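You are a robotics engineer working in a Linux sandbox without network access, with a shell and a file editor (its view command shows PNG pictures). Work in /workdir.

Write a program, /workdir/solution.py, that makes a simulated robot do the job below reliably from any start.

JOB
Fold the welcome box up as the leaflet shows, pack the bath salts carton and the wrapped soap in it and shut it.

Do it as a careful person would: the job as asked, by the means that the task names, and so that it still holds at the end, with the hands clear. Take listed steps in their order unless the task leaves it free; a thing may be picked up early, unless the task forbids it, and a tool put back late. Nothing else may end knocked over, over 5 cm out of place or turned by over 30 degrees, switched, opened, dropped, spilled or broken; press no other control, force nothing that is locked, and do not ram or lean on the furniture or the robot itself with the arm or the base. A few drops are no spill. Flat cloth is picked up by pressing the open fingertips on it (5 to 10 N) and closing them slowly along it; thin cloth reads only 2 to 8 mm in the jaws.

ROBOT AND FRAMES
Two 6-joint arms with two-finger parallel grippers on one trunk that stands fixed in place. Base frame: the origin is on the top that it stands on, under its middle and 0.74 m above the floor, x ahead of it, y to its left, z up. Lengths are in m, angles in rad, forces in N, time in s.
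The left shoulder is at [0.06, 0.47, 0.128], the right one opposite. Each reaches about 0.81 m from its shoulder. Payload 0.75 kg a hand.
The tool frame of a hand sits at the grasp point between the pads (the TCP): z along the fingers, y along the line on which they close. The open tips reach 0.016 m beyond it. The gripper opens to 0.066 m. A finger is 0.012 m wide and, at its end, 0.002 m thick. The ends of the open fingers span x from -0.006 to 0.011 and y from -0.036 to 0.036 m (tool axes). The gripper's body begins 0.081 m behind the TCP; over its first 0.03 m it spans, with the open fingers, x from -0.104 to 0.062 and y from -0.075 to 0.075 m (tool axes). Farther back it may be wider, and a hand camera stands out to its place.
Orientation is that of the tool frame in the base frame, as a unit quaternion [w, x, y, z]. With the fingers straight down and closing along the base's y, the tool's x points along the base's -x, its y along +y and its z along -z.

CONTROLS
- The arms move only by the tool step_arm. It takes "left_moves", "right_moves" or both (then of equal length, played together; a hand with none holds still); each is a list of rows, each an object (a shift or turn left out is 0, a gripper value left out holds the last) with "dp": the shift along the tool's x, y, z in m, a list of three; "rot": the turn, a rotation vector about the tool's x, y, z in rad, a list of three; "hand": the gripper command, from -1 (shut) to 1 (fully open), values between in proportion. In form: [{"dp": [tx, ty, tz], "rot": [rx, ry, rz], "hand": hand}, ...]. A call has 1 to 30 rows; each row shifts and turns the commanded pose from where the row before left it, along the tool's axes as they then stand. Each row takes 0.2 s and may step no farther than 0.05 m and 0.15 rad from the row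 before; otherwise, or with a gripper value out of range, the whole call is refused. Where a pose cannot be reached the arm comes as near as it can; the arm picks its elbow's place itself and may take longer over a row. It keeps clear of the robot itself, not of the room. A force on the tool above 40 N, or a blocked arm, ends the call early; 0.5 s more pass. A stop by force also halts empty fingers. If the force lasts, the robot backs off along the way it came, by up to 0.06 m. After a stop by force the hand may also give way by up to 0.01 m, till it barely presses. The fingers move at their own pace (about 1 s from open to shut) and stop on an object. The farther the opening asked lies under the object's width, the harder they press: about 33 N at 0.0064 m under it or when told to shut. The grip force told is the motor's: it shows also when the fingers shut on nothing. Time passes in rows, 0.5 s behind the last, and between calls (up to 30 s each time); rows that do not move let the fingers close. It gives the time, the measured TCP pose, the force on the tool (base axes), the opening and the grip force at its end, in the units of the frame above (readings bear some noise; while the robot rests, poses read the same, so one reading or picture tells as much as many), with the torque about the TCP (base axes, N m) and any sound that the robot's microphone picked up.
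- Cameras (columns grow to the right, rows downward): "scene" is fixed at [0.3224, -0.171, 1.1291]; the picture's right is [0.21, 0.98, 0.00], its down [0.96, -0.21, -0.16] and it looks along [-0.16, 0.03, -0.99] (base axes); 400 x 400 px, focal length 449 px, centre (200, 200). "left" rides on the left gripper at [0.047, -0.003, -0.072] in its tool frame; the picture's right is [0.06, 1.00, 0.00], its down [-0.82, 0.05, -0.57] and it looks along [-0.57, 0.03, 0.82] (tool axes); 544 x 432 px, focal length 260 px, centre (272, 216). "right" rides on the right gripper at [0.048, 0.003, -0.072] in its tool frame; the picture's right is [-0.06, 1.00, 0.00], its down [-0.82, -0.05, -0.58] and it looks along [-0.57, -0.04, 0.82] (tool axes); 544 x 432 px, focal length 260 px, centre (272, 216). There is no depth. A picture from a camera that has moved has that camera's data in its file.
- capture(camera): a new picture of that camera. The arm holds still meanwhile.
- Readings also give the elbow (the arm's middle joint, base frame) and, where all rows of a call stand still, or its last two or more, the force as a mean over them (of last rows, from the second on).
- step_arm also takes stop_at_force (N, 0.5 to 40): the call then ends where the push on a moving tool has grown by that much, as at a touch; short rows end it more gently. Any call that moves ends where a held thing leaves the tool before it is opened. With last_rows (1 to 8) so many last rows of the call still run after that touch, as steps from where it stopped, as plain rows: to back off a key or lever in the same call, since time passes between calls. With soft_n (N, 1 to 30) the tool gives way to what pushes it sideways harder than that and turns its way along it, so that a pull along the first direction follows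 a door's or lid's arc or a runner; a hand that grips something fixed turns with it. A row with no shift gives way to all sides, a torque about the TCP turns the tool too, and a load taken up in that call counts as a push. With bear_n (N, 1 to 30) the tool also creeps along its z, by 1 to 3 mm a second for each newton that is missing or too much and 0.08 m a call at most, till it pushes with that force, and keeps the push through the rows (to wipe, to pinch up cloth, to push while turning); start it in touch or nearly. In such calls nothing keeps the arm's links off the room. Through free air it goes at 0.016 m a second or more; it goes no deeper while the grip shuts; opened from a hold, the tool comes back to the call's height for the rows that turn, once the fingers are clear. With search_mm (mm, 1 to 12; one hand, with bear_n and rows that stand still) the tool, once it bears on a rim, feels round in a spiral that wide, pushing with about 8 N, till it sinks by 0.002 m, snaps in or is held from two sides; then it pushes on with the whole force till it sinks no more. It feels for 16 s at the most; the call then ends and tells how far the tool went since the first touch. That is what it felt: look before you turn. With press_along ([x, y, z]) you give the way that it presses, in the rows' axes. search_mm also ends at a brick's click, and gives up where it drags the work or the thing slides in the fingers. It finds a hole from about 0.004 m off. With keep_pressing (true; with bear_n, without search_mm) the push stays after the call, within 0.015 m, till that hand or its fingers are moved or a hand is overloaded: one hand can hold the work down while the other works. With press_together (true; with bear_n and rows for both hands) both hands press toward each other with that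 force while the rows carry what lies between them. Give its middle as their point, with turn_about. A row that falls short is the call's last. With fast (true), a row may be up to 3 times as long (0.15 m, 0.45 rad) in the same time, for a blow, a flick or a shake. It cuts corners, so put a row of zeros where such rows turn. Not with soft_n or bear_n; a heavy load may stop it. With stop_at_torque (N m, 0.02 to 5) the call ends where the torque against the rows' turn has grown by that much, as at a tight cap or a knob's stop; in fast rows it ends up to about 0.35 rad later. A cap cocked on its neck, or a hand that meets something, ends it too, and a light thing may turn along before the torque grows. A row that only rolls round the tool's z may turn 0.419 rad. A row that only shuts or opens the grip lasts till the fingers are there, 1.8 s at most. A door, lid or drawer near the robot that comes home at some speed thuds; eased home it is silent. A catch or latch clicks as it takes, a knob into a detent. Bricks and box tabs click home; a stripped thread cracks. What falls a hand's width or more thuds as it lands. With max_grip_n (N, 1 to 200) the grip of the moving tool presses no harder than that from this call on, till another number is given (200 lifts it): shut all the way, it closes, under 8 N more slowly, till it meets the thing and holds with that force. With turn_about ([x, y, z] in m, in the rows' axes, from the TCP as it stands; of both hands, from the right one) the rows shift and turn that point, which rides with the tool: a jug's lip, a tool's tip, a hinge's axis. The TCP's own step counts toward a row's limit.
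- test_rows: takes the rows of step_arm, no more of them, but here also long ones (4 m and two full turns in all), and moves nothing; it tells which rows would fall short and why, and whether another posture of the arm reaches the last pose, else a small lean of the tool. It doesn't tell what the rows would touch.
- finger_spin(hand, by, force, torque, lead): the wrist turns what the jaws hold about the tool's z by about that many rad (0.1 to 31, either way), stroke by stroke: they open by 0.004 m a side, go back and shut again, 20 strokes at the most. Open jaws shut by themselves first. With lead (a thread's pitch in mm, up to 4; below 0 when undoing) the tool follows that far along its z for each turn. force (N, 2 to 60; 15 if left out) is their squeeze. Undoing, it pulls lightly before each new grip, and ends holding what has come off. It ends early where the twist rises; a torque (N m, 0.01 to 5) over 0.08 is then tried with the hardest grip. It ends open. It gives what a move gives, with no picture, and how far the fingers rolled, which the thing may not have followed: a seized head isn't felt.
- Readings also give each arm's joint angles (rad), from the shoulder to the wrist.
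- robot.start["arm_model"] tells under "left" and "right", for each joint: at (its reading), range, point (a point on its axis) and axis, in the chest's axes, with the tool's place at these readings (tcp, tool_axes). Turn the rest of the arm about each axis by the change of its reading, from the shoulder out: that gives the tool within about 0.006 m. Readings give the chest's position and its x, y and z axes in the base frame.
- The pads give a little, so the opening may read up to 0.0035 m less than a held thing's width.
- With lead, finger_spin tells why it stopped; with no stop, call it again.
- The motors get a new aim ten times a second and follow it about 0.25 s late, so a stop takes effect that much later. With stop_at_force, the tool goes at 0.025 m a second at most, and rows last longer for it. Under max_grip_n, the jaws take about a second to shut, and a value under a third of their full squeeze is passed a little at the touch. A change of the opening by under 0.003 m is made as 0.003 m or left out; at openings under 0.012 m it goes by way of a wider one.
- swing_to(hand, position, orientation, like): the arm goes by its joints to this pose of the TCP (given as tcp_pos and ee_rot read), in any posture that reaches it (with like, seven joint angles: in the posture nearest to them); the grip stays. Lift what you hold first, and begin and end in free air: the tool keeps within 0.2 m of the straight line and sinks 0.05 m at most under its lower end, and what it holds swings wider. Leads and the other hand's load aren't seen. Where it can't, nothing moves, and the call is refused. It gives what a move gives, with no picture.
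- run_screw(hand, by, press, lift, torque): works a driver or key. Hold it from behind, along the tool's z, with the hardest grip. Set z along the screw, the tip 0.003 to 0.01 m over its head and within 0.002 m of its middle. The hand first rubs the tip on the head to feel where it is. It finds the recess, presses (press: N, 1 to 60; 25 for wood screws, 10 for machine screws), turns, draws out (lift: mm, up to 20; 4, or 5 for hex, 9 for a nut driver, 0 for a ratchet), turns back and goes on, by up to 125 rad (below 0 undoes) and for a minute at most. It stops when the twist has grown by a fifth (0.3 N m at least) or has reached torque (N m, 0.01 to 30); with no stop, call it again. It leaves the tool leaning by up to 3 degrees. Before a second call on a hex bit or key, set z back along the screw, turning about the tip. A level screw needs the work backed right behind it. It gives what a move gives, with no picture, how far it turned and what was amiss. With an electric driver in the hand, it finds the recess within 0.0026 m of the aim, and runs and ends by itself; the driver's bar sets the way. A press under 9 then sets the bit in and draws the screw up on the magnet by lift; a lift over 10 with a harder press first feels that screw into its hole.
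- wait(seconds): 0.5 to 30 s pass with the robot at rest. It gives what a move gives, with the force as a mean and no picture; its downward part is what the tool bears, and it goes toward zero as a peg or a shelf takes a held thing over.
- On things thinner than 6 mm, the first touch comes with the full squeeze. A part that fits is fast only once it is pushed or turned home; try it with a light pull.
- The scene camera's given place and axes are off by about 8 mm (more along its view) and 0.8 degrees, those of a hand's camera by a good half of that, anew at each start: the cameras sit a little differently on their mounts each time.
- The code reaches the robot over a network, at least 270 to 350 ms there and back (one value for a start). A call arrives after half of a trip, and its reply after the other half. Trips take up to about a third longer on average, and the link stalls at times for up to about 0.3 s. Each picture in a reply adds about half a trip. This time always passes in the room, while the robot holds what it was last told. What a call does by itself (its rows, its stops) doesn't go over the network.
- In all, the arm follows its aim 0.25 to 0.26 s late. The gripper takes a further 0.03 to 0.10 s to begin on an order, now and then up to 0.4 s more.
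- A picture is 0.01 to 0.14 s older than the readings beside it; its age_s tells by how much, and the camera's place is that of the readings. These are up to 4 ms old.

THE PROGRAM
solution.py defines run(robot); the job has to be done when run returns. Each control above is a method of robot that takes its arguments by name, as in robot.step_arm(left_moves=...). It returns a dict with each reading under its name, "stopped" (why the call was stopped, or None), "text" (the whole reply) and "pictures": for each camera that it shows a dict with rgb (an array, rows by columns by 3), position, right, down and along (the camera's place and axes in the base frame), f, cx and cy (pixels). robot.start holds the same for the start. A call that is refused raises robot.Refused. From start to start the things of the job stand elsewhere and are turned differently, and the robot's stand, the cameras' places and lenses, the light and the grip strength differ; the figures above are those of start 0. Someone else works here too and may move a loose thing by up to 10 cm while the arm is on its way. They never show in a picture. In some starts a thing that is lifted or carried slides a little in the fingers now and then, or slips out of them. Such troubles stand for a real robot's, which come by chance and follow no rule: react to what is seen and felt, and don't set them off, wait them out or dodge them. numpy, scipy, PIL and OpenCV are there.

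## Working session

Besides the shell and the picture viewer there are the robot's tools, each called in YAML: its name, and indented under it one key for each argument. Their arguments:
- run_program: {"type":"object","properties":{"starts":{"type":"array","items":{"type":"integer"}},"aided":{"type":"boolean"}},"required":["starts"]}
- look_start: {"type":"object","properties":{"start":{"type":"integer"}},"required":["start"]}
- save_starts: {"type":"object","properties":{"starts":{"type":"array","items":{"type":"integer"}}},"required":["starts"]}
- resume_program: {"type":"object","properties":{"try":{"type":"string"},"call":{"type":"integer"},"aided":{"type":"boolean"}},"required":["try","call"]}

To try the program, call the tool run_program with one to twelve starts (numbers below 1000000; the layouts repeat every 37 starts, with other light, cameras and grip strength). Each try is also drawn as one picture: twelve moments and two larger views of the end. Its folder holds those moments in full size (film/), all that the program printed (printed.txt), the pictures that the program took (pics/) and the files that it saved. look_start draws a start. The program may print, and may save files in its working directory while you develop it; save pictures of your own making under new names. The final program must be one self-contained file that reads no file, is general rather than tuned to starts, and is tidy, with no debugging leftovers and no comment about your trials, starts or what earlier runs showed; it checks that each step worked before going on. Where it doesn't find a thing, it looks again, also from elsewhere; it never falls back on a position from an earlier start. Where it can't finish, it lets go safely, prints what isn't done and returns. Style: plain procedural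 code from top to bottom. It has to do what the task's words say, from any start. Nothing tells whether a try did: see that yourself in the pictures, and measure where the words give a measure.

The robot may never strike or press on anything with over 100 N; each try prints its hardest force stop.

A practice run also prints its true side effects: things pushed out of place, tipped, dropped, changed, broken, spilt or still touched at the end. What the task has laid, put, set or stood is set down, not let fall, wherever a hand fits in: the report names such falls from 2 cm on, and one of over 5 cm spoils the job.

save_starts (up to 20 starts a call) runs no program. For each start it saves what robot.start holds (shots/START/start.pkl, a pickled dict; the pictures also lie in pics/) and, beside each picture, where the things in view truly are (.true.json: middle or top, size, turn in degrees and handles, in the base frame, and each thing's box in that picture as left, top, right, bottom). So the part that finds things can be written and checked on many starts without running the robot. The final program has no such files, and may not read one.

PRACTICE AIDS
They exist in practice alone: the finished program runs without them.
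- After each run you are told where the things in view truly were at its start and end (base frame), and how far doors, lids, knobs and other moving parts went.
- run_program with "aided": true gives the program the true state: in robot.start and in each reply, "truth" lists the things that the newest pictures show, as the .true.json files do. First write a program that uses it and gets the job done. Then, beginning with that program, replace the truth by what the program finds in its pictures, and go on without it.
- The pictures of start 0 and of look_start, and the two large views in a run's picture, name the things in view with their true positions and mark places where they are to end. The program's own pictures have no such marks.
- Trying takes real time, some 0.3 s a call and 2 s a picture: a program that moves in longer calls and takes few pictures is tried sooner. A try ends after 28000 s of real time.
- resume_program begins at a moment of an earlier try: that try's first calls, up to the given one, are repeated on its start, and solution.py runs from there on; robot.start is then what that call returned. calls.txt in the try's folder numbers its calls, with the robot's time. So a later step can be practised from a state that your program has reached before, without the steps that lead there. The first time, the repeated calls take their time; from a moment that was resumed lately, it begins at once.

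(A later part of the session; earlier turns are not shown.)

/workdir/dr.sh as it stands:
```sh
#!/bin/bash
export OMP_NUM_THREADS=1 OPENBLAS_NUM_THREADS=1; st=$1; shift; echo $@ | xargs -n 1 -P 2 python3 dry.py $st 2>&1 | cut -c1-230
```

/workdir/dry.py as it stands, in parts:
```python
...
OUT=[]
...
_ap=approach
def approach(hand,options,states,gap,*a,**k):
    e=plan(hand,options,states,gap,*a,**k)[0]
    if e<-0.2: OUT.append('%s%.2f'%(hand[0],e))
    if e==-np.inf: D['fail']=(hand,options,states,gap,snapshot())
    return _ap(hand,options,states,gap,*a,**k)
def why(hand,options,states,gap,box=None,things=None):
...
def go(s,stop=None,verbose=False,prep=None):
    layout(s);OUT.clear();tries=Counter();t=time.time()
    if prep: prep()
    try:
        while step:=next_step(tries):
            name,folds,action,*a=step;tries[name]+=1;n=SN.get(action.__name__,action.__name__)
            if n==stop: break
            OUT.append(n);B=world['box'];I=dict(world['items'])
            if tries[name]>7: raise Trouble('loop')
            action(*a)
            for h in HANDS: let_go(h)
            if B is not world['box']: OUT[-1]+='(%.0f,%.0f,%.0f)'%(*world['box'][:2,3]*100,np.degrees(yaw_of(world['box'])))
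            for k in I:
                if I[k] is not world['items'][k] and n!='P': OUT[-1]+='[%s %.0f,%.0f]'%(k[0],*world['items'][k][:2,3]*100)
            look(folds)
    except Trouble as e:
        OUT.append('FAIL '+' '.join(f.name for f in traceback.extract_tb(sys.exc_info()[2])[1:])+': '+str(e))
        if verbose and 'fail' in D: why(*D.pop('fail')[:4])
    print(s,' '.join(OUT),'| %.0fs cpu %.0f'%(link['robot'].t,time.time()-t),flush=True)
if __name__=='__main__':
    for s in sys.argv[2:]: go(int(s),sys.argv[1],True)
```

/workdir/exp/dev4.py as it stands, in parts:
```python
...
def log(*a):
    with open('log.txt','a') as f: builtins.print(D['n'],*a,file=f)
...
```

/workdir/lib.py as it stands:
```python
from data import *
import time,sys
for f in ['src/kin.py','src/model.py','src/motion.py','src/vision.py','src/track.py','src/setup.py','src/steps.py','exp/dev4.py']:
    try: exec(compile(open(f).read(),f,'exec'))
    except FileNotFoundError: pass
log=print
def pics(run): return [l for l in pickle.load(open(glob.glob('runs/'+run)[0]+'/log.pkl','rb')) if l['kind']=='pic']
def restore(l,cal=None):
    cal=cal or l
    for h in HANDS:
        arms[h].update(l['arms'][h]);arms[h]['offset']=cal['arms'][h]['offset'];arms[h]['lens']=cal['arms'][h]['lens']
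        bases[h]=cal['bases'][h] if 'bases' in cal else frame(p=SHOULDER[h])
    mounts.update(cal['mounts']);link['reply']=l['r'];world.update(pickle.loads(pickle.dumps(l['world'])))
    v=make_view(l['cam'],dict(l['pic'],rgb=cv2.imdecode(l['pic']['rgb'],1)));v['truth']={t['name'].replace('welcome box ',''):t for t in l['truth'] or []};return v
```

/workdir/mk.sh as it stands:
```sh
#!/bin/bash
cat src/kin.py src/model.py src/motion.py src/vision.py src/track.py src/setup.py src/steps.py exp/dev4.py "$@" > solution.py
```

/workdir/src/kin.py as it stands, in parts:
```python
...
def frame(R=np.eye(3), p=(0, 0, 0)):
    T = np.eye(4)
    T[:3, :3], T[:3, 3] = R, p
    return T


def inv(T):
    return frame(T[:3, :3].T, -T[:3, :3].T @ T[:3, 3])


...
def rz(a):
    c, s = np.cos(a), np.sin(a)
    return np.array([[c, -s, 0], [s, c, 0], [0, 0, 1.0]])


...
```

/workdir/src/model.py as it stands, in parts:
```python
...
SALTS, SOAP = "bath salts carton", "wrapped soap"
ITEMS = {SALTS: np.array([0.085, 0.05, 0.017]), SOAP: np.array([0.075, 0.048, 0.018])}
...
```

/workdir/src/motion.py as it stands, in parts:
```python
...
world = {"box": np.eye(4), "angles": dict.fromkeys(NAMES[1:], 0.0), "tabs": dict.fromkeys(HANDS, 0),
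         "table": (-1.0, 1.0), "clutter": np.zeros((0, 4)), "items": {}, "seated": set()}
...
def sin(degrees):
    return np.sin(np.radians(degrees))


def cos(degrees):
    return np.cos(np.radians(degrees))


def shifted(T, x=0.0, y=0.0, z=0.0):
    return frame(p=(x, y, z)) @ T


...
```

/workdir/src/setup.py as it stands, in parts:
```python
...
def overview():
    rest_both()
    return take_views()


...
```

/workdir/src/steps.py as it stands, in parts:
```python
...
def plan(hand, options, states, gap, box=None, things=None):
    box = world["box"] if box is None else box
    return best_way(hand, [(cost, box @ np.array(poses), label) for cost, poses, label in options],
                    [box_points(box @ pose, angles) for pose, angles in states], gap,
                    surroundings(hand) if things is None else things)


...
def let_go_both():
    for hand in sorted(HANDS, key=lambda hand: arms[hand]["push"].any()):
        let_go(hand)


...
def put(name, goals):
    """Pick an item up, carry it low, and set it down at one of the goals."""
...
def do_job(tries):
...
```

```bash
cd /workdir && cat dp2.py && cat oe.py && cat exp/k1.py exp/k3.py && cat exp/dev4.py && sed -n '/^def item_map/,$p' src/vision.py
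```

```text
import sys,re
sys.argv=['x','lib'];exec(open('dp.py').read())
BAD=[(int(l.split()[0]),m) for l in open('v/dp.txt') for m in re.findall(r'(\w):(\d+):(\d+)\(',l)]
def setcase(s,m):
    layout(s);name=SOAP if m[0]=='w' else SALTS;a,d=int(m[1]),int(m[2])/1000;world['items'][name]=shifted(world['items'][name],d*cos(a),d*sin(a));return name
BAD.append((18,('w','337','87')))
def test(name,grasps):
    start=world['items'][name];card=box_points(world['box'],world['angles']);poses=np.array([shifted(start,z=0.07),start,shifted(start,z=0.032)])
    return max(best_way(h,[(0,poses@g,None) for g in grasps],[card],ITEMS[name][1],surroundings(h,name))[0] for h in HANDS)
def G(leans,yaws=(0,),ends=(0.006,)):
    return [frame(rz(np.radians(y)))@tool_pose([-e*np.sign(l),0,-0.0035+0.006*abs(sin(l))],[sin(l),0,-cos(l)],f*EX) for l in leans for f in (1,-1) for y in yaws for e in ends]
def drag(name):
    start=world['items'][name];card=box_points(world['box'],world['angles'])
    O=[(0,[drawn_back(T,0.05),T],None) for az,l,r in product(range(0,360,30),(25,39),(0,90)) for T in [leaning(apply(start,EZ*ITEMS[name][2]/2),1,l,az,r,HEEL)]]
    return max(best_way(h,O,[card],NARROW,surroundings(h,name))[0] for h in HANDS)
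if len(A)==1:
  for s,m in BAD:
    n=setcase(s,m);print(s,m,'lean %.2f  lean+end %.2f  yaw %.2f drag %.2f'%(test(n,G((-30,30,-42,42))),test(n,G((-20,20,-30,30,-42,42),ends=(0.02,))),test(n,G((0,-20,20,-35,35),(-18,18),(0.012,))),drag(n)),flush=True)
# flat versus on-edge fits on the staged-drop pictures
exec(open('lib.py').read())
for d in sorted(glob.glob('runs/095*')):
    L=pickle.load(open(d+'/log.pkl','rb'));seen=set()
    for i,l in enumerate(L):
        if l['kind']=='step' and all(v>=2 for v in l['world']['tabs'].values()) and [x.get('cam') for x in L[i-3:i]]==['left','right','scene'] and l['world']['angles']['wing+']<30:
            wood_tones.update(l['wood']);V=[restore(x) for x in L[i-3:i]];world['box']=l['world']['box'];world['angles']=l['world']['angles'];B=inv(world['box'])
            for n,size in ITEMS.items():
                t=next((v['truth'][n] for v in V if n in v['truth']),None)
                if t is None: continue
                c=apply(B@l['OFF'],t['centre']);key=(n,*np.round(c*100))
                if abs(c[0])>0.15 or key in seen: continue
                seen.add(key);near=world['box']@frame(rz(np.pi/2),(c[0]+0.005,c[1]-0.004,size[2]/2))
                P,f=find_block(V,n,size,near,0.05);U,g=find_block(V,n,size[[0,2,1]],shifted(P,z=(size[1]-size[2])/2),0.03)
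                print(d[-3:],n[0],'true',np.round(c*1e3),'flat',np.round((B@P)[:2,3]*1e3),'%.2f'%f,'edge',np.round((B@U)[:2,3]*1e3),'%.2f'%g)

def true_items():
    return ' '.join('%s(%.0f,%.0f,%.0f,%.0f)'%(n[0],*np.array(D['truth'][n]['centre'])*1e3,D['truth'][n]['yaw']) for n in ITEMS)
def main(tries):
    global STOP
    rng=np.random.default_rng(int(abs(world['box'][0,3])*1e5))
    STOP=lambda s,tries:s[0]=='front wall up'
    for k in range(3):
        low=world['items'].pop(SALTS);a=rng.uniform(0,6.28);r=rng.uniform(0.01,0.055);yaw=rng.uniform(-1.5,1.5)
        goal=low@frame(rz(yaw),(r*np.cos(a),r*np.sin(a),0.021));log('STACK',np.round([r*np.cos(a)*1e3,r*np.sin(a)*1e3,yaw*57]))
        try: put(SOAP,[(0,goal)])
        except Trouble as e: log('setup',e)
        let_go_both();world['items'].pop(SOAP,None);world['items'][SALTS]=low;overview();log('  before',true_items())
        try: do_job(Counter())
        except KeyboardInterrupt: pass
        log('  after',true_items())

# staged drops near the box wall while packing
def true_items():
    B=inv(world['box'])@D.get('OFF',np.eye(4));s=''
    for n in ITEMS:
        t=D['truth'][n];s+=' %s(%.0f,%.0f,%.0f,%.0f)%s'%(n[0],*apply(B,t['centre'])*1e3,(t['yaw']+np.degrees(yaw_of(B)))%180,'' if t['n']>=D['n']-3 else 'old')
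        if n in world['items']: P=inv(world['box'])@world['items'][n];s+='~(%.0f,%.0f,%.0f)'%(*P[:2,3]*1e3,np.degrees(yaw_of(P))%180)
    return s
def main(tries):
    global STOP,move
    rng=np.random.default_rng(int(abs(world['box'][0,3])*1e5));left=Counter(dict.fromkeys(ITEMS,0 if STATE else 2));_move=move
    def STOP(s,tries):
        if all(map(latched,HANDS)): log('   items',true_items())
        return False
    def move(hand,poses,step=0.015,gap=None,push=None):
        name=D.get('tag','')[:-7]
        if step==0.026 and left[name]>0:
            want=rng.uniform(-0.03,0.03);path=lines([aim(hand),*poses],0.003)
            out=[(abs((inv(world['box'])@T)[:2,3])-[0.083,0.056]).max() for T in path]
            if out[0]>0.04 and out[-1]<0:
                k=next(i for i,o in enumerate(out) if o<want);left[name]-=1;tries[name+' packed']=1
                _move(hand,path[8:k:8]+[path[k]],0.026);set_gap(hand,FULL_GAP);log('DROP',name,np.round((inv(world['box'])@path[k])[:3,3]*1e3))
                raise Trouble('staged drop')
        return _move(hand,poses,step,gap,push)
    try: do_job(tries)
    finally: log('   items',true_items())


# ================= dev harness
import resource,builtins,pickle,time,traceback,sys
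np.set_printoptions(precision=3,suppress=True,linewidth=200,legacy='1.25')
LOG=[];D={'n':0,'truth':{},'pics':0}
def log(*a):
    with open('log.txt','a') as f: builtins.print(D['n'],*a,file=f)
TN={'front':'front wall','back':'back wall','lid':'lid','tuck':'tuck flap'}
for s_,n_ in (('+','right'),('-','left')):
    TN.update({'front ear'+s_:n_+' front ear','back ear'+s_:n_+' back ear','wing'+s_:n_+' lid wing','outer'+s_:n_+' outer wall','rim'+s_:n_+' wall top','inner'+s_:n_+' inner wall'})
def note(r):
    for t in r.get('truth',[]) or []: D['truth'][t['name'].replace('welcome box ','')]=dict(t,n=D['n'])
def snapshot(full=True): return pickle.loads(pickle.dumps({'world':{k:v for k,v in world.items() if k!='room'},'arms':arms,'mounts':mounts,'bases':bases}))
class Proxy:
    def __init__(s,robot): s.r=robot;s.Refused=robot.Refused;s.start=robot.start;note(robot.start)
    def __getattr__(s,name):
        def call(**kw):
            try: r=getattr(s.r,name)(**kw)
            except s.Refused as e: D['n']+=1;log('REFUSED',name,str(e)[:100]);raise
            D['n']+=1
            if name=='capture':
                note(r);cam=kw['camera'];pic=r['pictures'][cam];D['pics']+=1
                LOG.append({'kind':'pic','tag':D.get('tag',''),'n':D['n'],'cam':cam,'pic':dict(pic,rgb=cv2.imencode('.jpg',pic['rgb'],[1,96,cv2.IMWRITE_JPEG_SAMPLING_FACTOR,cv2.IMWRITE_JPEG_SAMPLING_FACTOR_444])[1].ravel()),'truth':r.get('truth'),'r':{k:v for k,v in link['reply'].items() if k not in('pictures','truth')},**snapshot()})
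            else:
                extra=[l for l in r['text'].split('\n') if not l.startswith(('left_','right_','chest','time','left joints','right joints','stops so far'))]
                if extra: log('  !',[e[:90] for e in extra])
                for h in HANDS:
                    if (h+'_moves' in kw or kw.get('hand')==h) and np.linalg.norm(np.array(r[h+'_contact_force'])+arms[h]['push'])>14: log('  FORCE',h,r[h+'_contact_force'])
                LOG.append({'kind':'move','n':D['n'],'name':name,'r':{k:v for k,v in r.items() if k not in('pictures','truth','text')},'aim':{h:arms[h].get('aim') for h in HANDS}})
            return r
        return call
def where(): return ' '.join(f.name for f in traceback.extract_tb(sys.exc_info()[2]))+' '+repr(sys.exc_info()[1])
SH=lambda k:k.replace('front ear','fe').replace('back ear','be').replace('outer','o').replace('inner','i').replace('rim','r').replace('wing','w').replace('front','F').replace('back','B').replace('lid','L').replace('tuck','T')
def true_box():
    b=D['truth'].get('welcome box');return None if b is None else on_table(*b['centre'][:2],np.radians(b['yaw']))
def report(views,worked=()):
    B=true_box();a=world['angles'];s='  look %.2f (%.0f,%.0f,%.0f)'%(agreement(views),*world['box'][:2,3]*1000,np.degrees(yaw_of(world['box'])))
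    if B is not None and 'OFF' in D:
        E=inv(D['OFF']@B)@world['box'];s+=' err(%.0f,%.0f,%.0f)'%(*E[:2,3]*1000,np.degrees(yaw_of(E)))
    for k in NAMES[1:]:
        t=D['truth'].get(TN[k]);fresh=t is not None and t['n']>=D['n']-3
        if k in worked or abs(a[k]-D.get('last',{}).get(k,0))>4 or fresh and abs(t['now']-a[k])>4: s+=' %s=%.0f'%(SH(k),a[k])+('/%.0f'%t['now'] if fresh else '')
    D['last']=dict(a);log(s)
STOP=lambda s,tries:tries[s[0]]>=(12 if "up" in s[0] else 5)
STATE=None
def instrument():
    global look,next_step,print,get_ready
    _look=look;_next=next_step;_ready=get_ready
    def look(worked=(),*a,**k):
        v=_look(worked,*a,**k);report(v,worked);return v
    def next_step(tries):
        LOG.append({'kind':'step','n':D['n'],'tries':dict(tries),'wood':dict(wood_tones),'OFF':D.get('OFF'),**snapshot()})
        s=_next(tries);D['tag']=s[0] if s else 'end';LOG[-1]['tag']=D['tag']
        log('#%d'%(sum(l['kind']=='step' for l in LOG)-1),D['tag'],*[x for x in (s or [])[3:] if isinstance(x,str)],'t=%.0f cpu=%.0f p%d'%(link['reply']['time'],time.process_time(),D['pics']),*(['mem',resource.getrusage(0).ru_maxrss//1000] if not s else []))
        if s and (STOP(s,tries)): raise KeyboardInterrupt
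        return s
    def print(*a): builtins.print(*a);log('  PRINT',*a,where()[:-len(repr(sys.exc_info()[1]))] if sys.exc_info()[0] else '')
    def get_ready():
        _ready();B=true_box()
        if B is not None: D['OFF']=world['box']@inv(B)
        log('ready',flat_pose(world['box']),'edge %.3f'%world['edge'],{k[0]:flat_pose(v) for k,v in world['items'].items()})
def run(robot):
    open('log.txt','w').close();robot=Proxy(robot);instrument()
    try:
        if STATE:
            import base64,zlib
            S=pickle.loads(zlib.decompress(base64.b64decode(STATE)));link.update(robot=robot,reply=robot.start);D['n']=S['n']
            if S['OFF'] is not None: D['OFF']=S['OFF']
            world.update(S['world']);mounts.update(S['mounts']);bases.update(S['bases']);wood_tones.update(S['wood'])
            for h in HANDS: arms[h].update(S['arms'][h])
            map_room()
            act('wait',seconds=0.5)
            main(Counter(S['tries']))
        else:
            raise_arms(robot);get_ready();main(Counter())
    except KeyboardInterrupt: log('stopped')
    except Exception: log(traceback.format_exc()[-700:])
    finally: pickle.dump(LOG,open('log.pkl','wb'))
def main(tries): do_job(tries)
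def item_map(view, colour):
    """For each pixel: whether it shows this colour or the ground, and whether neither robot nor raised card hides it."""
    clear, card, masks = view["clear"].copy(), np.zeros_like(view["clear"]), colours(view)
    for name, F in panel_frames(world["angles"]).items():
        corners = apply(world["box"] @ F, np.pad(PANELS[name]["outline"], ((0, 0), (0, 1))))
        cv2.fillPoly(card, [project(view, corners).astype(np.int32)], 0.6)
        if corners[:, 2].max() > 0.02:
            cv2.fillPoly(clear, [project(view, np.maximum(corners, (-np.inf, -np.inf, 0.02))).astype(np.int32)], 0)
    return np.where(masks[colour][..., None], 1, np.dstack([-np.maximum(masks["wood"], card) * clear, clear]))


def find_block(views, colour, size, near, reach, turn=1.4, barred=None):
    """The pose of a block of this colour and size within reach of a pose, and how well it fits, up to 1."""
    rim = np.array([(u, v) for u in np.linspace(-1, 1, 5) for v in np.linspace(-1, 1, 4) if 1 in (abs(u), abs(v))])
    rings = np.array([(*spot, z) for offset in (-0.007, -0.002, 0.002, 0.007) for z in (-size[2] / 2, size[2] / 2)
                      for spot in rim * (size[:2] / 2 + offset)])
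    maps = [item_map(view, colour) for view in views]

    def score(poses):
        points = apply(near, placed(poses, rings))
        sums = sum(sample(image, project(view, points)) for view, image in zip(views, maps))
        shown = (sums[..., 0] / np.maximum(sums[..., 1], 1)).reshape(len(poses), 4, 2, -1)
        inner, outer = shown[:, :2].mean((1, 2, 3)), shown[:, 2:].min(2).mean((1, 2))
        allowed = barred is None or np.linalg.norm(points.mean(1) - barred, axis=1) > 0.05
        return np.minimum(inner, (inner - outer) / 2) * allowed

    pose, fit = search(score, (0, 0, 0), (reach, reach, turn), (0.014, 0.014, 0.47), 5)
    return near @ on_table(*pose), fit


# ---------------------------------------------------------------- calibrating on the flat blank

def twist(T):
    return np.r_[rotvec(T[:3, :3]), T[:3, 3]]


def normals_in(view, points, along):
    pixels = project(view, points)
    ahead = project(view, points + 1e-4 * along) - pixels
    return pixels, ahead[..., ::-1] * [-1, 1] / (np.linalg.norm(ahead, axis=-1, keepdims=True) + 1e-12)


def fit_outline(view, box):
    """The camera's pose over the flat blank, from its outline, and a weight that tells how sure it is."""
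    rgb = blur(view["rgb"], 0.8)
    grey = rgb[..., 1:].mean(2)
    bright, slope = np.percentile(grey, 97), np.dstack(slopes(grey))
    robot = (rgb[..., 0] < 0.5 * bright) & (rgb[..., 0] < 1.3 * rgb[..., 2] + 4)
    robot = cv2.dilate(cv2.morphologyEx(robot.astype(np.uint8), cv2.MORPH_OPEN, np.ones((7, 7))), np.ones((9, 9)))
    usable = np.pad(1 - robot[3:-3, 3:-3], 3).astype(np.float32)
    points, along = EDGES["place"][FREE_EDGE] + EZ * CARD / 2, EDGES["along"][FREE_EDGE]
    first = inv(box) @ view["T"]
    view = dict(view, T=first)
    stay = np.diag([0.06 ** -2] * 3 + [0.02 ** -2] * 3)
    for reach in (14, 14, 10, 7, 5, 3, 3, 2, 2)[4 * (view["camera"] == "scene"):]:
        pixels, normal = normals_in(view, points, along)
        steps, rows = np.arange(-reach, reach + 0.1, 0.5), np.arange(len(points))
        across = pixels[:, None] + normal[:, None] * steps[:, None]
        drop, free = -(sample(slope, across) * normal[:, None]).sum(2), sample(usable, across)
        peak = (drop * free * np.exp(-0.5 * (steps / reach) ** 2)).argmax(1).clip(1, len(steps) - 2)
        for _ in range(2):
            peak = (peak - 1 + drop[rows[:, None], peak[:, None] + [-1, 0, 1]].argmax(1)).clip(1, len(steps) - 2)
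        a, b, c = (drop[rows, peak + k] for k in (-1, 0, 1))
        good = (b > 0.025 * bright) & (free[rows, peak] > 0.99) & (b >= np.maximum(a, c))
        miss = (steps[peak] + 0.25 * (a - c) / np.minimum(a - 2 * b + c, -1e-6))[good]
        local, normal = apply(inv(view["T"]), points[good]), normal[good]
        pull = view["f"] / local[:, 2:] * np.c_[normal, -(normal * local[:, :2]).sum(1) / local[:, 2]]
        J, change = np.c_[np.cross(pull, local), -pull], np.zeros(6)
        for _ in range(4):
            weighted = J.T / (2 + 2 * ((miss - J @ change) / (0.3 * reach)) ** 2) ** 2
            change = np.linalg.solve(weighted @ J + stay, weighted @ miss + stay @ twist(inv(view["T"]) @ first))
        view["T"] = view["T"] @ nudge(change)
    doubt = np.linalg.inv(weighted @ J + np.eye(6)) + np.diag([0.001 ** 2] * 3 + [0.00025 ** 2] * 3)
    return view["T"], np.linalg.cholesky(np.linalg.inv(doubt)).T * ((abs(miss - J @ change) < 0.7).sum() > 70)


def set_calibration(values):
    """Take on the joints' offsets, the arms' mounts and the cameras' mounts, six values each."""
    for hand, offset, base in zip(HANDS, values, values[2:]):
        arms[hand].update(offset=offset, aim=arms[hand]["aim"] - arms[hand]["offset"] + offset)
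        bases[hand] = frame(p=SHOULDER[hand]) @ nudge(base)
    mounts.update(zip(list(mounts), map(nudge, values[4:])))


def calibrate(views, fits):
    """Find the calibration and the blank's place that best explain the views; gives each view's misfit."""
    box = world["box"]
    spread = np.ravel([[0.04] * 6] * 2 + [[0.005, 0.005, 0.001, 0.004, 0.004, 0.001]] * 2 + [[0.008] * 3 + [0.005] * 3] * 2
                      + [[0.015] * 3 + [0.012] * 3, [0.05] * 6])

    def misfits(values):
        values = values.reshape(-1, 6)
        set_calibration(values)
        world["box"] = box @ on_table(*values[7, :3])
        for view in views:
            view["T"] = lens_pose(view)
        return np.array([weight @ twist(inv(world["box"] @ T) @ view["T"]) for view, (T, weight) in zip(views, fits)])

    values, trust = 0 * spread, np.ones((len(views), 1))
    for scale in (300, 100, 30, 10, 5, 5, 5):
        miss = misfits(values)
        J = np.array([((misfits(values + 1e-6 * step) - miss) * trust).ravel() / 1e-6 for step in np.eye(len(values))])
        values = values - np.linalg.solve(J @ J.T + np.diag(spread ** -2), J @ (miss * trust).ravel() + values / spread ** 2)
        sizes = np.linalg.norm(misfits(values), axis=1)
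        trust = 1 / np.hypot(1, sizes[:, None] / scale)
    return np.where([weight.any() for _, weight in fits], sizes, np.inf)


def viewpoints(hand, count):
    """Postures, as unlike as can be, from which the hand's camera sees the blank."""
    random, found = np.random.default_rng(1), []
    things, card = surroundings(hand), box_points(world["box"], world["angles"])[::5]
    for _ in range(500):
        target = apply(world["box"], random.uniform((-0.09, -0.03, 0), (0.09, 0.12, 0)))
        z = unit([*random.uniform(-1.2, 1.2, 2), -1])
        T = tool_pose(target - z * random.uniform(0.13, 0.3), z, random.normal(size=3)) @ frame(ry(0.15))
        found += [Q[0] for Q, room in joint_paths(hand, [T])
                  if room > 0.1 and abs(Q[0, [0, 3]]).max() < 1.7 and clearance(hand, Q[0], FULL_GAP, things, card) > 0.058]
    if len(found) < count:
        raise Trouble("no room to look at the blank")
    chosen = [min(found, key=lambda q: abs(q - REST[hand]).sum())]
    while len(chosen) < count:
        scale = np.array([2, 2, 2, 1, 1.5, 0.6])
        chosen.append(found[cdist(found * scale, chosen * scale).min(1).argmax()])
    return chosen[:1] + sorted(chosen[1:], key=lambda q: q[5])
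```

```bash
cd /workdir && python3 - <<'E'
s=open('dry.py').read()
s=s.replace("def approach(hand,options,states,gap,*a,**k):\n    e=plan(hand,options,states,gap,*a,**k)[0]","def approach(hand,options,states,gap,things=None):\n    e=plan(hand,options,states,gap,things=things)[0]").replace("return _ap(hand,options,states,gap,*a,**k)","return _ap(hand,options,states,gap,things)")
open('dry.py','w').write(s)
E
./dr.sh w 0 | tail -5; (time ./dr.sh w $(seq 1 36)) 2>&1 | sort -n | cut -c1-200 | head -50
```

```text
0 RF(37,-3,121) RF FB C(26,0,90) SF fe be fe be S S P P | 711s cpu 11

real	8m1.807s
sys	0m24.204s
user	15m6.563s
1 RF[b 1,19] RF[w 32,22] RF(-2,-21,-110) RF FB(7,-15,-118) FB C(19,0,-90) SF fe be fe be S S P P | 822s cpu 27
2 RF[b 32,22] RF[w 24,32] RF(-8,-19,-58) RF FB(7,-16,-118) FB C(19,0,-90) SF fe be fe be S S P P | 908s cpu 26
3 RF[b 27,30] RF[w 2,21] RF(-2,-22,-115) RF FB(7,-15,-118) FB C(19,0,-90) SF fe be fe be S S P P | 831s cpu 29
4 RF[w 0,-19] RF(38,23,103) RF FB C(26,0,90) SF fe be fe be S S P P | 746s cpu 17
5 RF[b 34,24] RF[w 28,33] RF(-1,-23,-105) RF FB(7,-15,-118) FB C(19,0,-90) SF fe be fe be S S P P | 908s cpu 31
6 RF[w 35,36] RF(-4,-19,-76) RF FB(7,-16,-118) FB C(19,0,-90) SF fe be fe be S S P P | 841s cpu 24
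7 RF[b 14,-25] RF[w -2,-19] RF(34,14,110) RF FB C(26,0,90) SF fe be fe be S S P P | 767s cpu 27
8 RF[b 4,26] RF[w 32,22] RF(-7,-20,-61) RF FB(7,-16,-118) FB C(19,0,-90) SF fe be fe be S S P P | 919s cpu 23
9 RF[b 26,-32] RF[w -1,-19] RF(38,2,90) RF FB C(26,0,90) SF fe be fe be S S P P | 767s cpu 27
10 RF[b 5,22] RF[w 33,23] RF(-3,-21,-127) RF FB(7,-16,-118) FB C(19,0,-90) SF fe be fe be S S P P | 824s cpu 30
11 RF[b 25,30] RF[w 38,34] RF(-1,-22,-118) RF FB(7,-15,-118) FB C(19,0,-90) SF fe be fe be S S P P | 848s cpu 31
12 RF[w 2,-21] RF(32,3,98) RF FB(34,5,98) C(26,0,90) SF fe be fe be S S P P | 759s cpu 20
13 RF[b 22,-32] RF[w -1,-24] RF(33,2,56) RF FB C(26,0,90) SF fe be fe be S S P P | 770s cpu 22
14 RF[b 32,27] RF[w 29,39] RF(-6,-18,-65) RF FB(7,-16,-118) FB C(19,0,-90) SF fe be fe be S S P P | 877s cpu 29
15 RF(32,-6,79) RF FB(34,-6,78) C(26,0,90) SF fe be fe be S S P P | 715s cpu 16
16 RF[b -0,-19] RF(31,10,111) RF FB(33,10,110) C(26,0,90) SF fe be fe be S S P P | 738s cpu 14
17 RF[b 13,-26] RF[w -1,-18] RF(32,-0,77) RF FB(34,0,70) C(26,0,90) SF fe be fe be S S P P | 774s cpu 28
18 RF[b 1,20] RF[w 33,23] RF(-2,-21,-96) RF FB(7,-15,-118) FB C(19,0,-90) SF fe be fe be S S P P | 902s cpu 32
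19 RF[b 24,-32] RF[w 12,-22] RF(37,17,119) RF FB C(26,0,90) SF fe be fe be S S P P | 768s cpu 29
20 RF[w 32,24] RF(-1,-21,-125) RF FB(7,-15,-118) FB C(19,0,-90) SF fe be fe be S S P P | 797s cpu 22
21 RF[b 21,31] RF[w 33,24] RF(-1,-22,-119) RF FB(7,-15,-118) FB C(19,0,-90) SF fe be fe be S S P P | 835s cpu 34
22 RF[b 33,22] RF(-2,-21,-124) RF FB(7,-15,-118) FB C(19,0,-90) SF fe be fe be S S P P | 787s cpu 23
23 RF[w -3,-19] RF(37,2,119) RF FB C(26,0,90) SF fe be fe be S S P P | 739s cpu 18
24 RF[b 32,22] RF[w 25,31] RF(-2,-20,-89) RF FB(7,-15,-118) FB C(19,0,-90) SF fe be fe be S S P P | 890s cpu 31
25 RF[b 1,25] RF[w 24,32] RF(-6,-20,-59) RF FB(7,-16,-118) FB C(19,0,-90) SF fe be fe be S S P P | 851s cpu 26
26 RF[b 22,33] RF[w 32,24] RF(-3,-21,-85) RF FB(7,-16,-118) FB C(19,0,-90) SF fe be fe be S S P P | 883s cpu 29
27 RF[b 34,23] RF[w 30,34] RF(-8,-19,-58) RF FB(7,-16,-118) FB C(19,0,-90) SF fe be fe be S S P P | 915s cpu 26
28 RF[b 2,23] RF[w 32,23] RF(-2,-22,-95) RF FB(6,-15,-118) FB C(18,0,-90) SF fe be fe be S S P P | 910s cpu 35
29 RF[b 1,20] RF[w 30,26] RF(-1,-24,-108) RF FB(7,-16,-118) FB C(18,0,-90) SF fe be fe be S S P P | 922s cpu 32
30 RF[b 6,26] RF[w 31,23] RF(-5,-21,-124) RF FB(6,-14,-118) FB C(18,-0,-90) SF fe be fe be S S P P | 880s cpu 26
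31 RF[b 34,23] RF[w 24,31] RF(-2,-21,-89) RF FB(7,-15,-118) FB C(19,0,-90) SF fe be fe be S S P P | 917s cpu 29
32 RF[b 4,21] RF[w 32,24] RF(-1,-20,-111) RF FB(7,-15,-118) FB C(19,0,-90) SF fe be fe be S S P P | 843s cpu 25
33 RF[b 1,18] RF[w 34,24] RF(-2,-21,-113) RF FB(7,-15,-118) FB C(19,0,-90) SF fe be fe be S S P P | 835s cpu 26
34 RF(29,3,76) RF FB(31,5,74) C(26,0,90) SF fe be fe be S S P P | 695s cpu 15
35 RF[w 22,31] RF(-1,-20,-87) RF FB(7,-16,-118) FB C(19,0,-90) SF fe be fe be S S P FAIL pack put reach_for: the bath salts carton had to be drawn out first | 757s cpu 21
36 RF[b 35,30] RF[w 22,32] RF(-4,-19,-73) RF FB(7,-16,-118) FB C(19,0,-90) SF fe be fe be S S P P | 880s cpu 28
```

```bash
cd /workdir && python3 - <<'E'
s=open('dry.py').read()
s=s.replace("            action(*a)\n","            try: action(*a)\n            except Trouble as e:\n                if 'drawn out' not in str(e) and n!='draw_out': raise\n                OUT[-1]+='*' if 'drawn out' in str(e) else '!'\n").replace("and n!='P'","and OUT[-1]!='P'")
open('dry.py','w').write(s)
E
cat > dp3.py <<'E'
import sys,re
A=sys.argv[1:];src=open('dry.py').read();exec(src[:src.index("if __name__")])
BAD=[(int(l.split()[0]),m) for l in open('v/dp.txt') for m in re.findall(r'(\w):(\d+):(\d+)\(',l)]+[(18,('w','337','87'))]
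for s,m in BAD[int(A[0])::2]:
    def prep():
        name=SOAP if m[0]=='w' else SALTS;a,d=int(m[1]),int(m[2])/1000;world['items'][name]=shifted(world['items'][name],d*cos(a),d*sin(a));OUT.append('%s@%.0f,%.0f'%(m[0],*world['items'][name][:2,3]*100))
    go(s,'w',False,prep)
E
export OMP_NUM_THREADS=1 OPENBLAS_NUM_THREADS=1; (python3 dp3.py 0 2>&1 | tail -12 | cut -c1-260) & (python3 dp3.py 1 2>&1 | tail -12 | cut -c1-260); wait
```

```text
0 w@-0,-35 draw_out[w -0,-28] RF(37,-3,121) RF FB C(26,0,90) SF fe be fe be S S P P | 773s cpu 13
2 w@46,8 RF[b 32,22] RF*[w 49,14] RF(-8,-19,-58) RF FB(7,-16,-118) FB C(19,0,-90) SF fe be fe be S S P P | 934s cpu 27
12 b@15,-37 draw_out[b 17,-30] RF[w 2,-21] RF(32,3,98) RF FB(34,5,98) C(26,0,90) SF fe be fe be S S P P | 834s cpu 20
18 w@44,2 RF[b 1,20] RF*[w 41,8] RF[w 32,23] RF(-2,-21,-96) RF FB(7,-15,-118) FB C(19,0,-90) SF fe be fe be S S P P | 965s cpu 39
21 w@41,20 RF[b 21,31] RF(-1,-22,-119) RF FB(7,-15,-118) FB C(19,0,-90) SF fe be fe be S S P P*[w 38,14] P(19,-10,-90) P P C(19,0,-90) P P | 1067s cpu 38
27 w@53,3 RF[b 34,23] RF(-8,-19,-58) RF FB(7,-16,-118) FB C(19,0,-90) SF fe be fe be S S P P*[w 53,10] P | 956s cpu 25
35 b@40,21 draw_out[b 34,17] RF[b 34,23] RF[w 22,31] RF(-1,-20,-87) RF FB(7,-16,-118) FB C(19,0,-90) SF fe be fe be S S P P | 902s cpu 33
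36 w@39,22 RF[b 29,30] RF(-4,-19,-73) RF FB(7,-16,-118) FB C(19,0,-90) SF fe be fe be S S P P*[w 32,22] P | 914s cpu 26
1 w@41,19 RF[b 1,19] RF(-2,-21,-110) RF FB(7,-15,-118) FB C(19,0,-90) SF fe be fe be S S P P*[w 38,13] P(19,-10,-90) P P C(19,0,-90) P P | 1068s cpu 34
11 w@43,3 draw_out[w 43,10] RF[b 25,30] RF[w 37,34] RF(-1,-22,-118) RF FB(7,-15,-118) FB C(19,0,-90) SF fe be fe be S S P P | 929s cpu 29
18 w@48,5 RF[b 1,20] RF*[w 45,11] RF[w 33,23] RF(-2,-21,-96) RF FB(7,-15,-118) FB C(19,0,-90) SF fe be fe be S S P P | 964s cpu 34
20 b@5,33 RF[w 32,24] RF(-1,-21,-125) RF FB(7,-15,-118) FB C(19,0,-90) SF fe be fe be S S P*[b 1,27] P P | 885s cpu 26
27 w@50,4 RF[b 34,23] RF*[w 50,11] RF[w 47,35] RF(-8,-19,-58) RF FB(7,-16,-118) FB C(19,0,-90) SF fe be fe be S S P P | 983s cpu 33
30 w@37,5 RF[b 6,26] RF*[w 37,12] RF[w 31,24] RF(-5,-21,-124) RF FB(6,-14,-118) FB C(18,-0,-90) SF fe be fe be S S P P | 956s cpu 36
36 b@44,3 RF*[b 46,10] RF[b 34,28] RF[w 22,32] RF(-4,-19,-73) RF FB(7,-16,-118) FB C(19,0,-90) SF fe be fe be S S P P | 944s cpu 34
18 w@47,1 draw_out[w 44,8] RF[b 1,20] RF[w 32,23] RF(-2,-21,-96) RF FB(7,-15,-118) FB C(19,0,-90) SF fe be fe be S S P P | 965s cpu 30
```

```bash
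cd /workdir && cat > exp/k1.py <<'E'

def true_items():
    return ' '.join('%s(%.0f,%.0f,%.0f,%.0f)'%(n[0],*np.array(D['truth'][n]['centre'])*1e3,D['truth'][n]['yaw'])+('~(%.0f,%.0f)'%tuple((inv(D['OFF'])@world['items'][n])[:2,3]*1e3) if n in world['items'] else '~?') for n in ITEMS)
def main(tries):
    global STOP
    rng=np.random.default_rng(int(abs(world['box'][0,3])*1e5))
    def STOP(s,tries):
        log('   items',true_items());return s[0]=='front wall up'
    for k in range(3):
        if len(world['items'])<2: log('UNKNOWN');break
        low=world['items'].pop(SALTS);a=rng.uniform(0,6.28);r=rng.uniform(0.01,0.055);yaw=rng.uniform(-1.5,1.5)
        goal=low@frame(rz(yaw),(r*np.cos(a),r*np.sin(a),0.021));log('STACK',np.round([r*np.cos(a)*1e3,r*np.sin(a)*1e3,yaw*57]))
        try: put(SOAP,[(0,goal)])
        except Trouble as e: log('setup',e)
        let_go_both();world['items'].pop(SOAP,None);world['items'][SALTS]=low;overview()
        try: do_job(Counter())
        except KeyboardInterrupt: pass
E
./mk.sh exp/k1.py; cat sm.sh lg.sh; grep -n "^ITEMS" src/*.py
```

```text
#!/bin/bash
# sm.sh RUN : one line of steps per start + troubles
for d in runs/$1*; do echo "== ${d:5} $(grep -o '#[0-9]* [a-z +-]* t=' $d/log.txt | sed -E 's/#[0-9]* //;s/ t=//;s/ (left|right)$//;s/front wall up/RF/;s/back wall up/FB/;s/box between the arms/C/;s/front square/FS/;s/front ear/fe/;s/back ear/be/;s/side wall/S/;s/bath salts carton (p|f).*/\1B/;s/wrapped soap (p|f).*/\1W/;s/wing crease/w/;s/wing/q/;s/lid shut/L/' | tr '\n' ' ') $(grep -o 't=[0-9]*' $d/log.txt | tail -1)"; grep -E "PRINT|Error|Trouble|REFUSED|  ! |stopped$" $d/log.txt | grep -vE "held thing left the tool; the c|click, click" | cut -c1-150 | head -${2:-8}; done
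#!/bin/bash
# lg.sh RUNPREFIX [lines]
r=${1:-$(ls runs | tail -1 | cut -c1-3)}; for d in runs/$r*; do echo "== $d"; cut -c1-220 $d/log.txt | tail -${2:-80}; done
src/model.py:8:ITEMS = {SALTS: np.array([0.085, 0.05, 0.017]), SOAP: np.array([0.075, 0.048, 0.018])}
```

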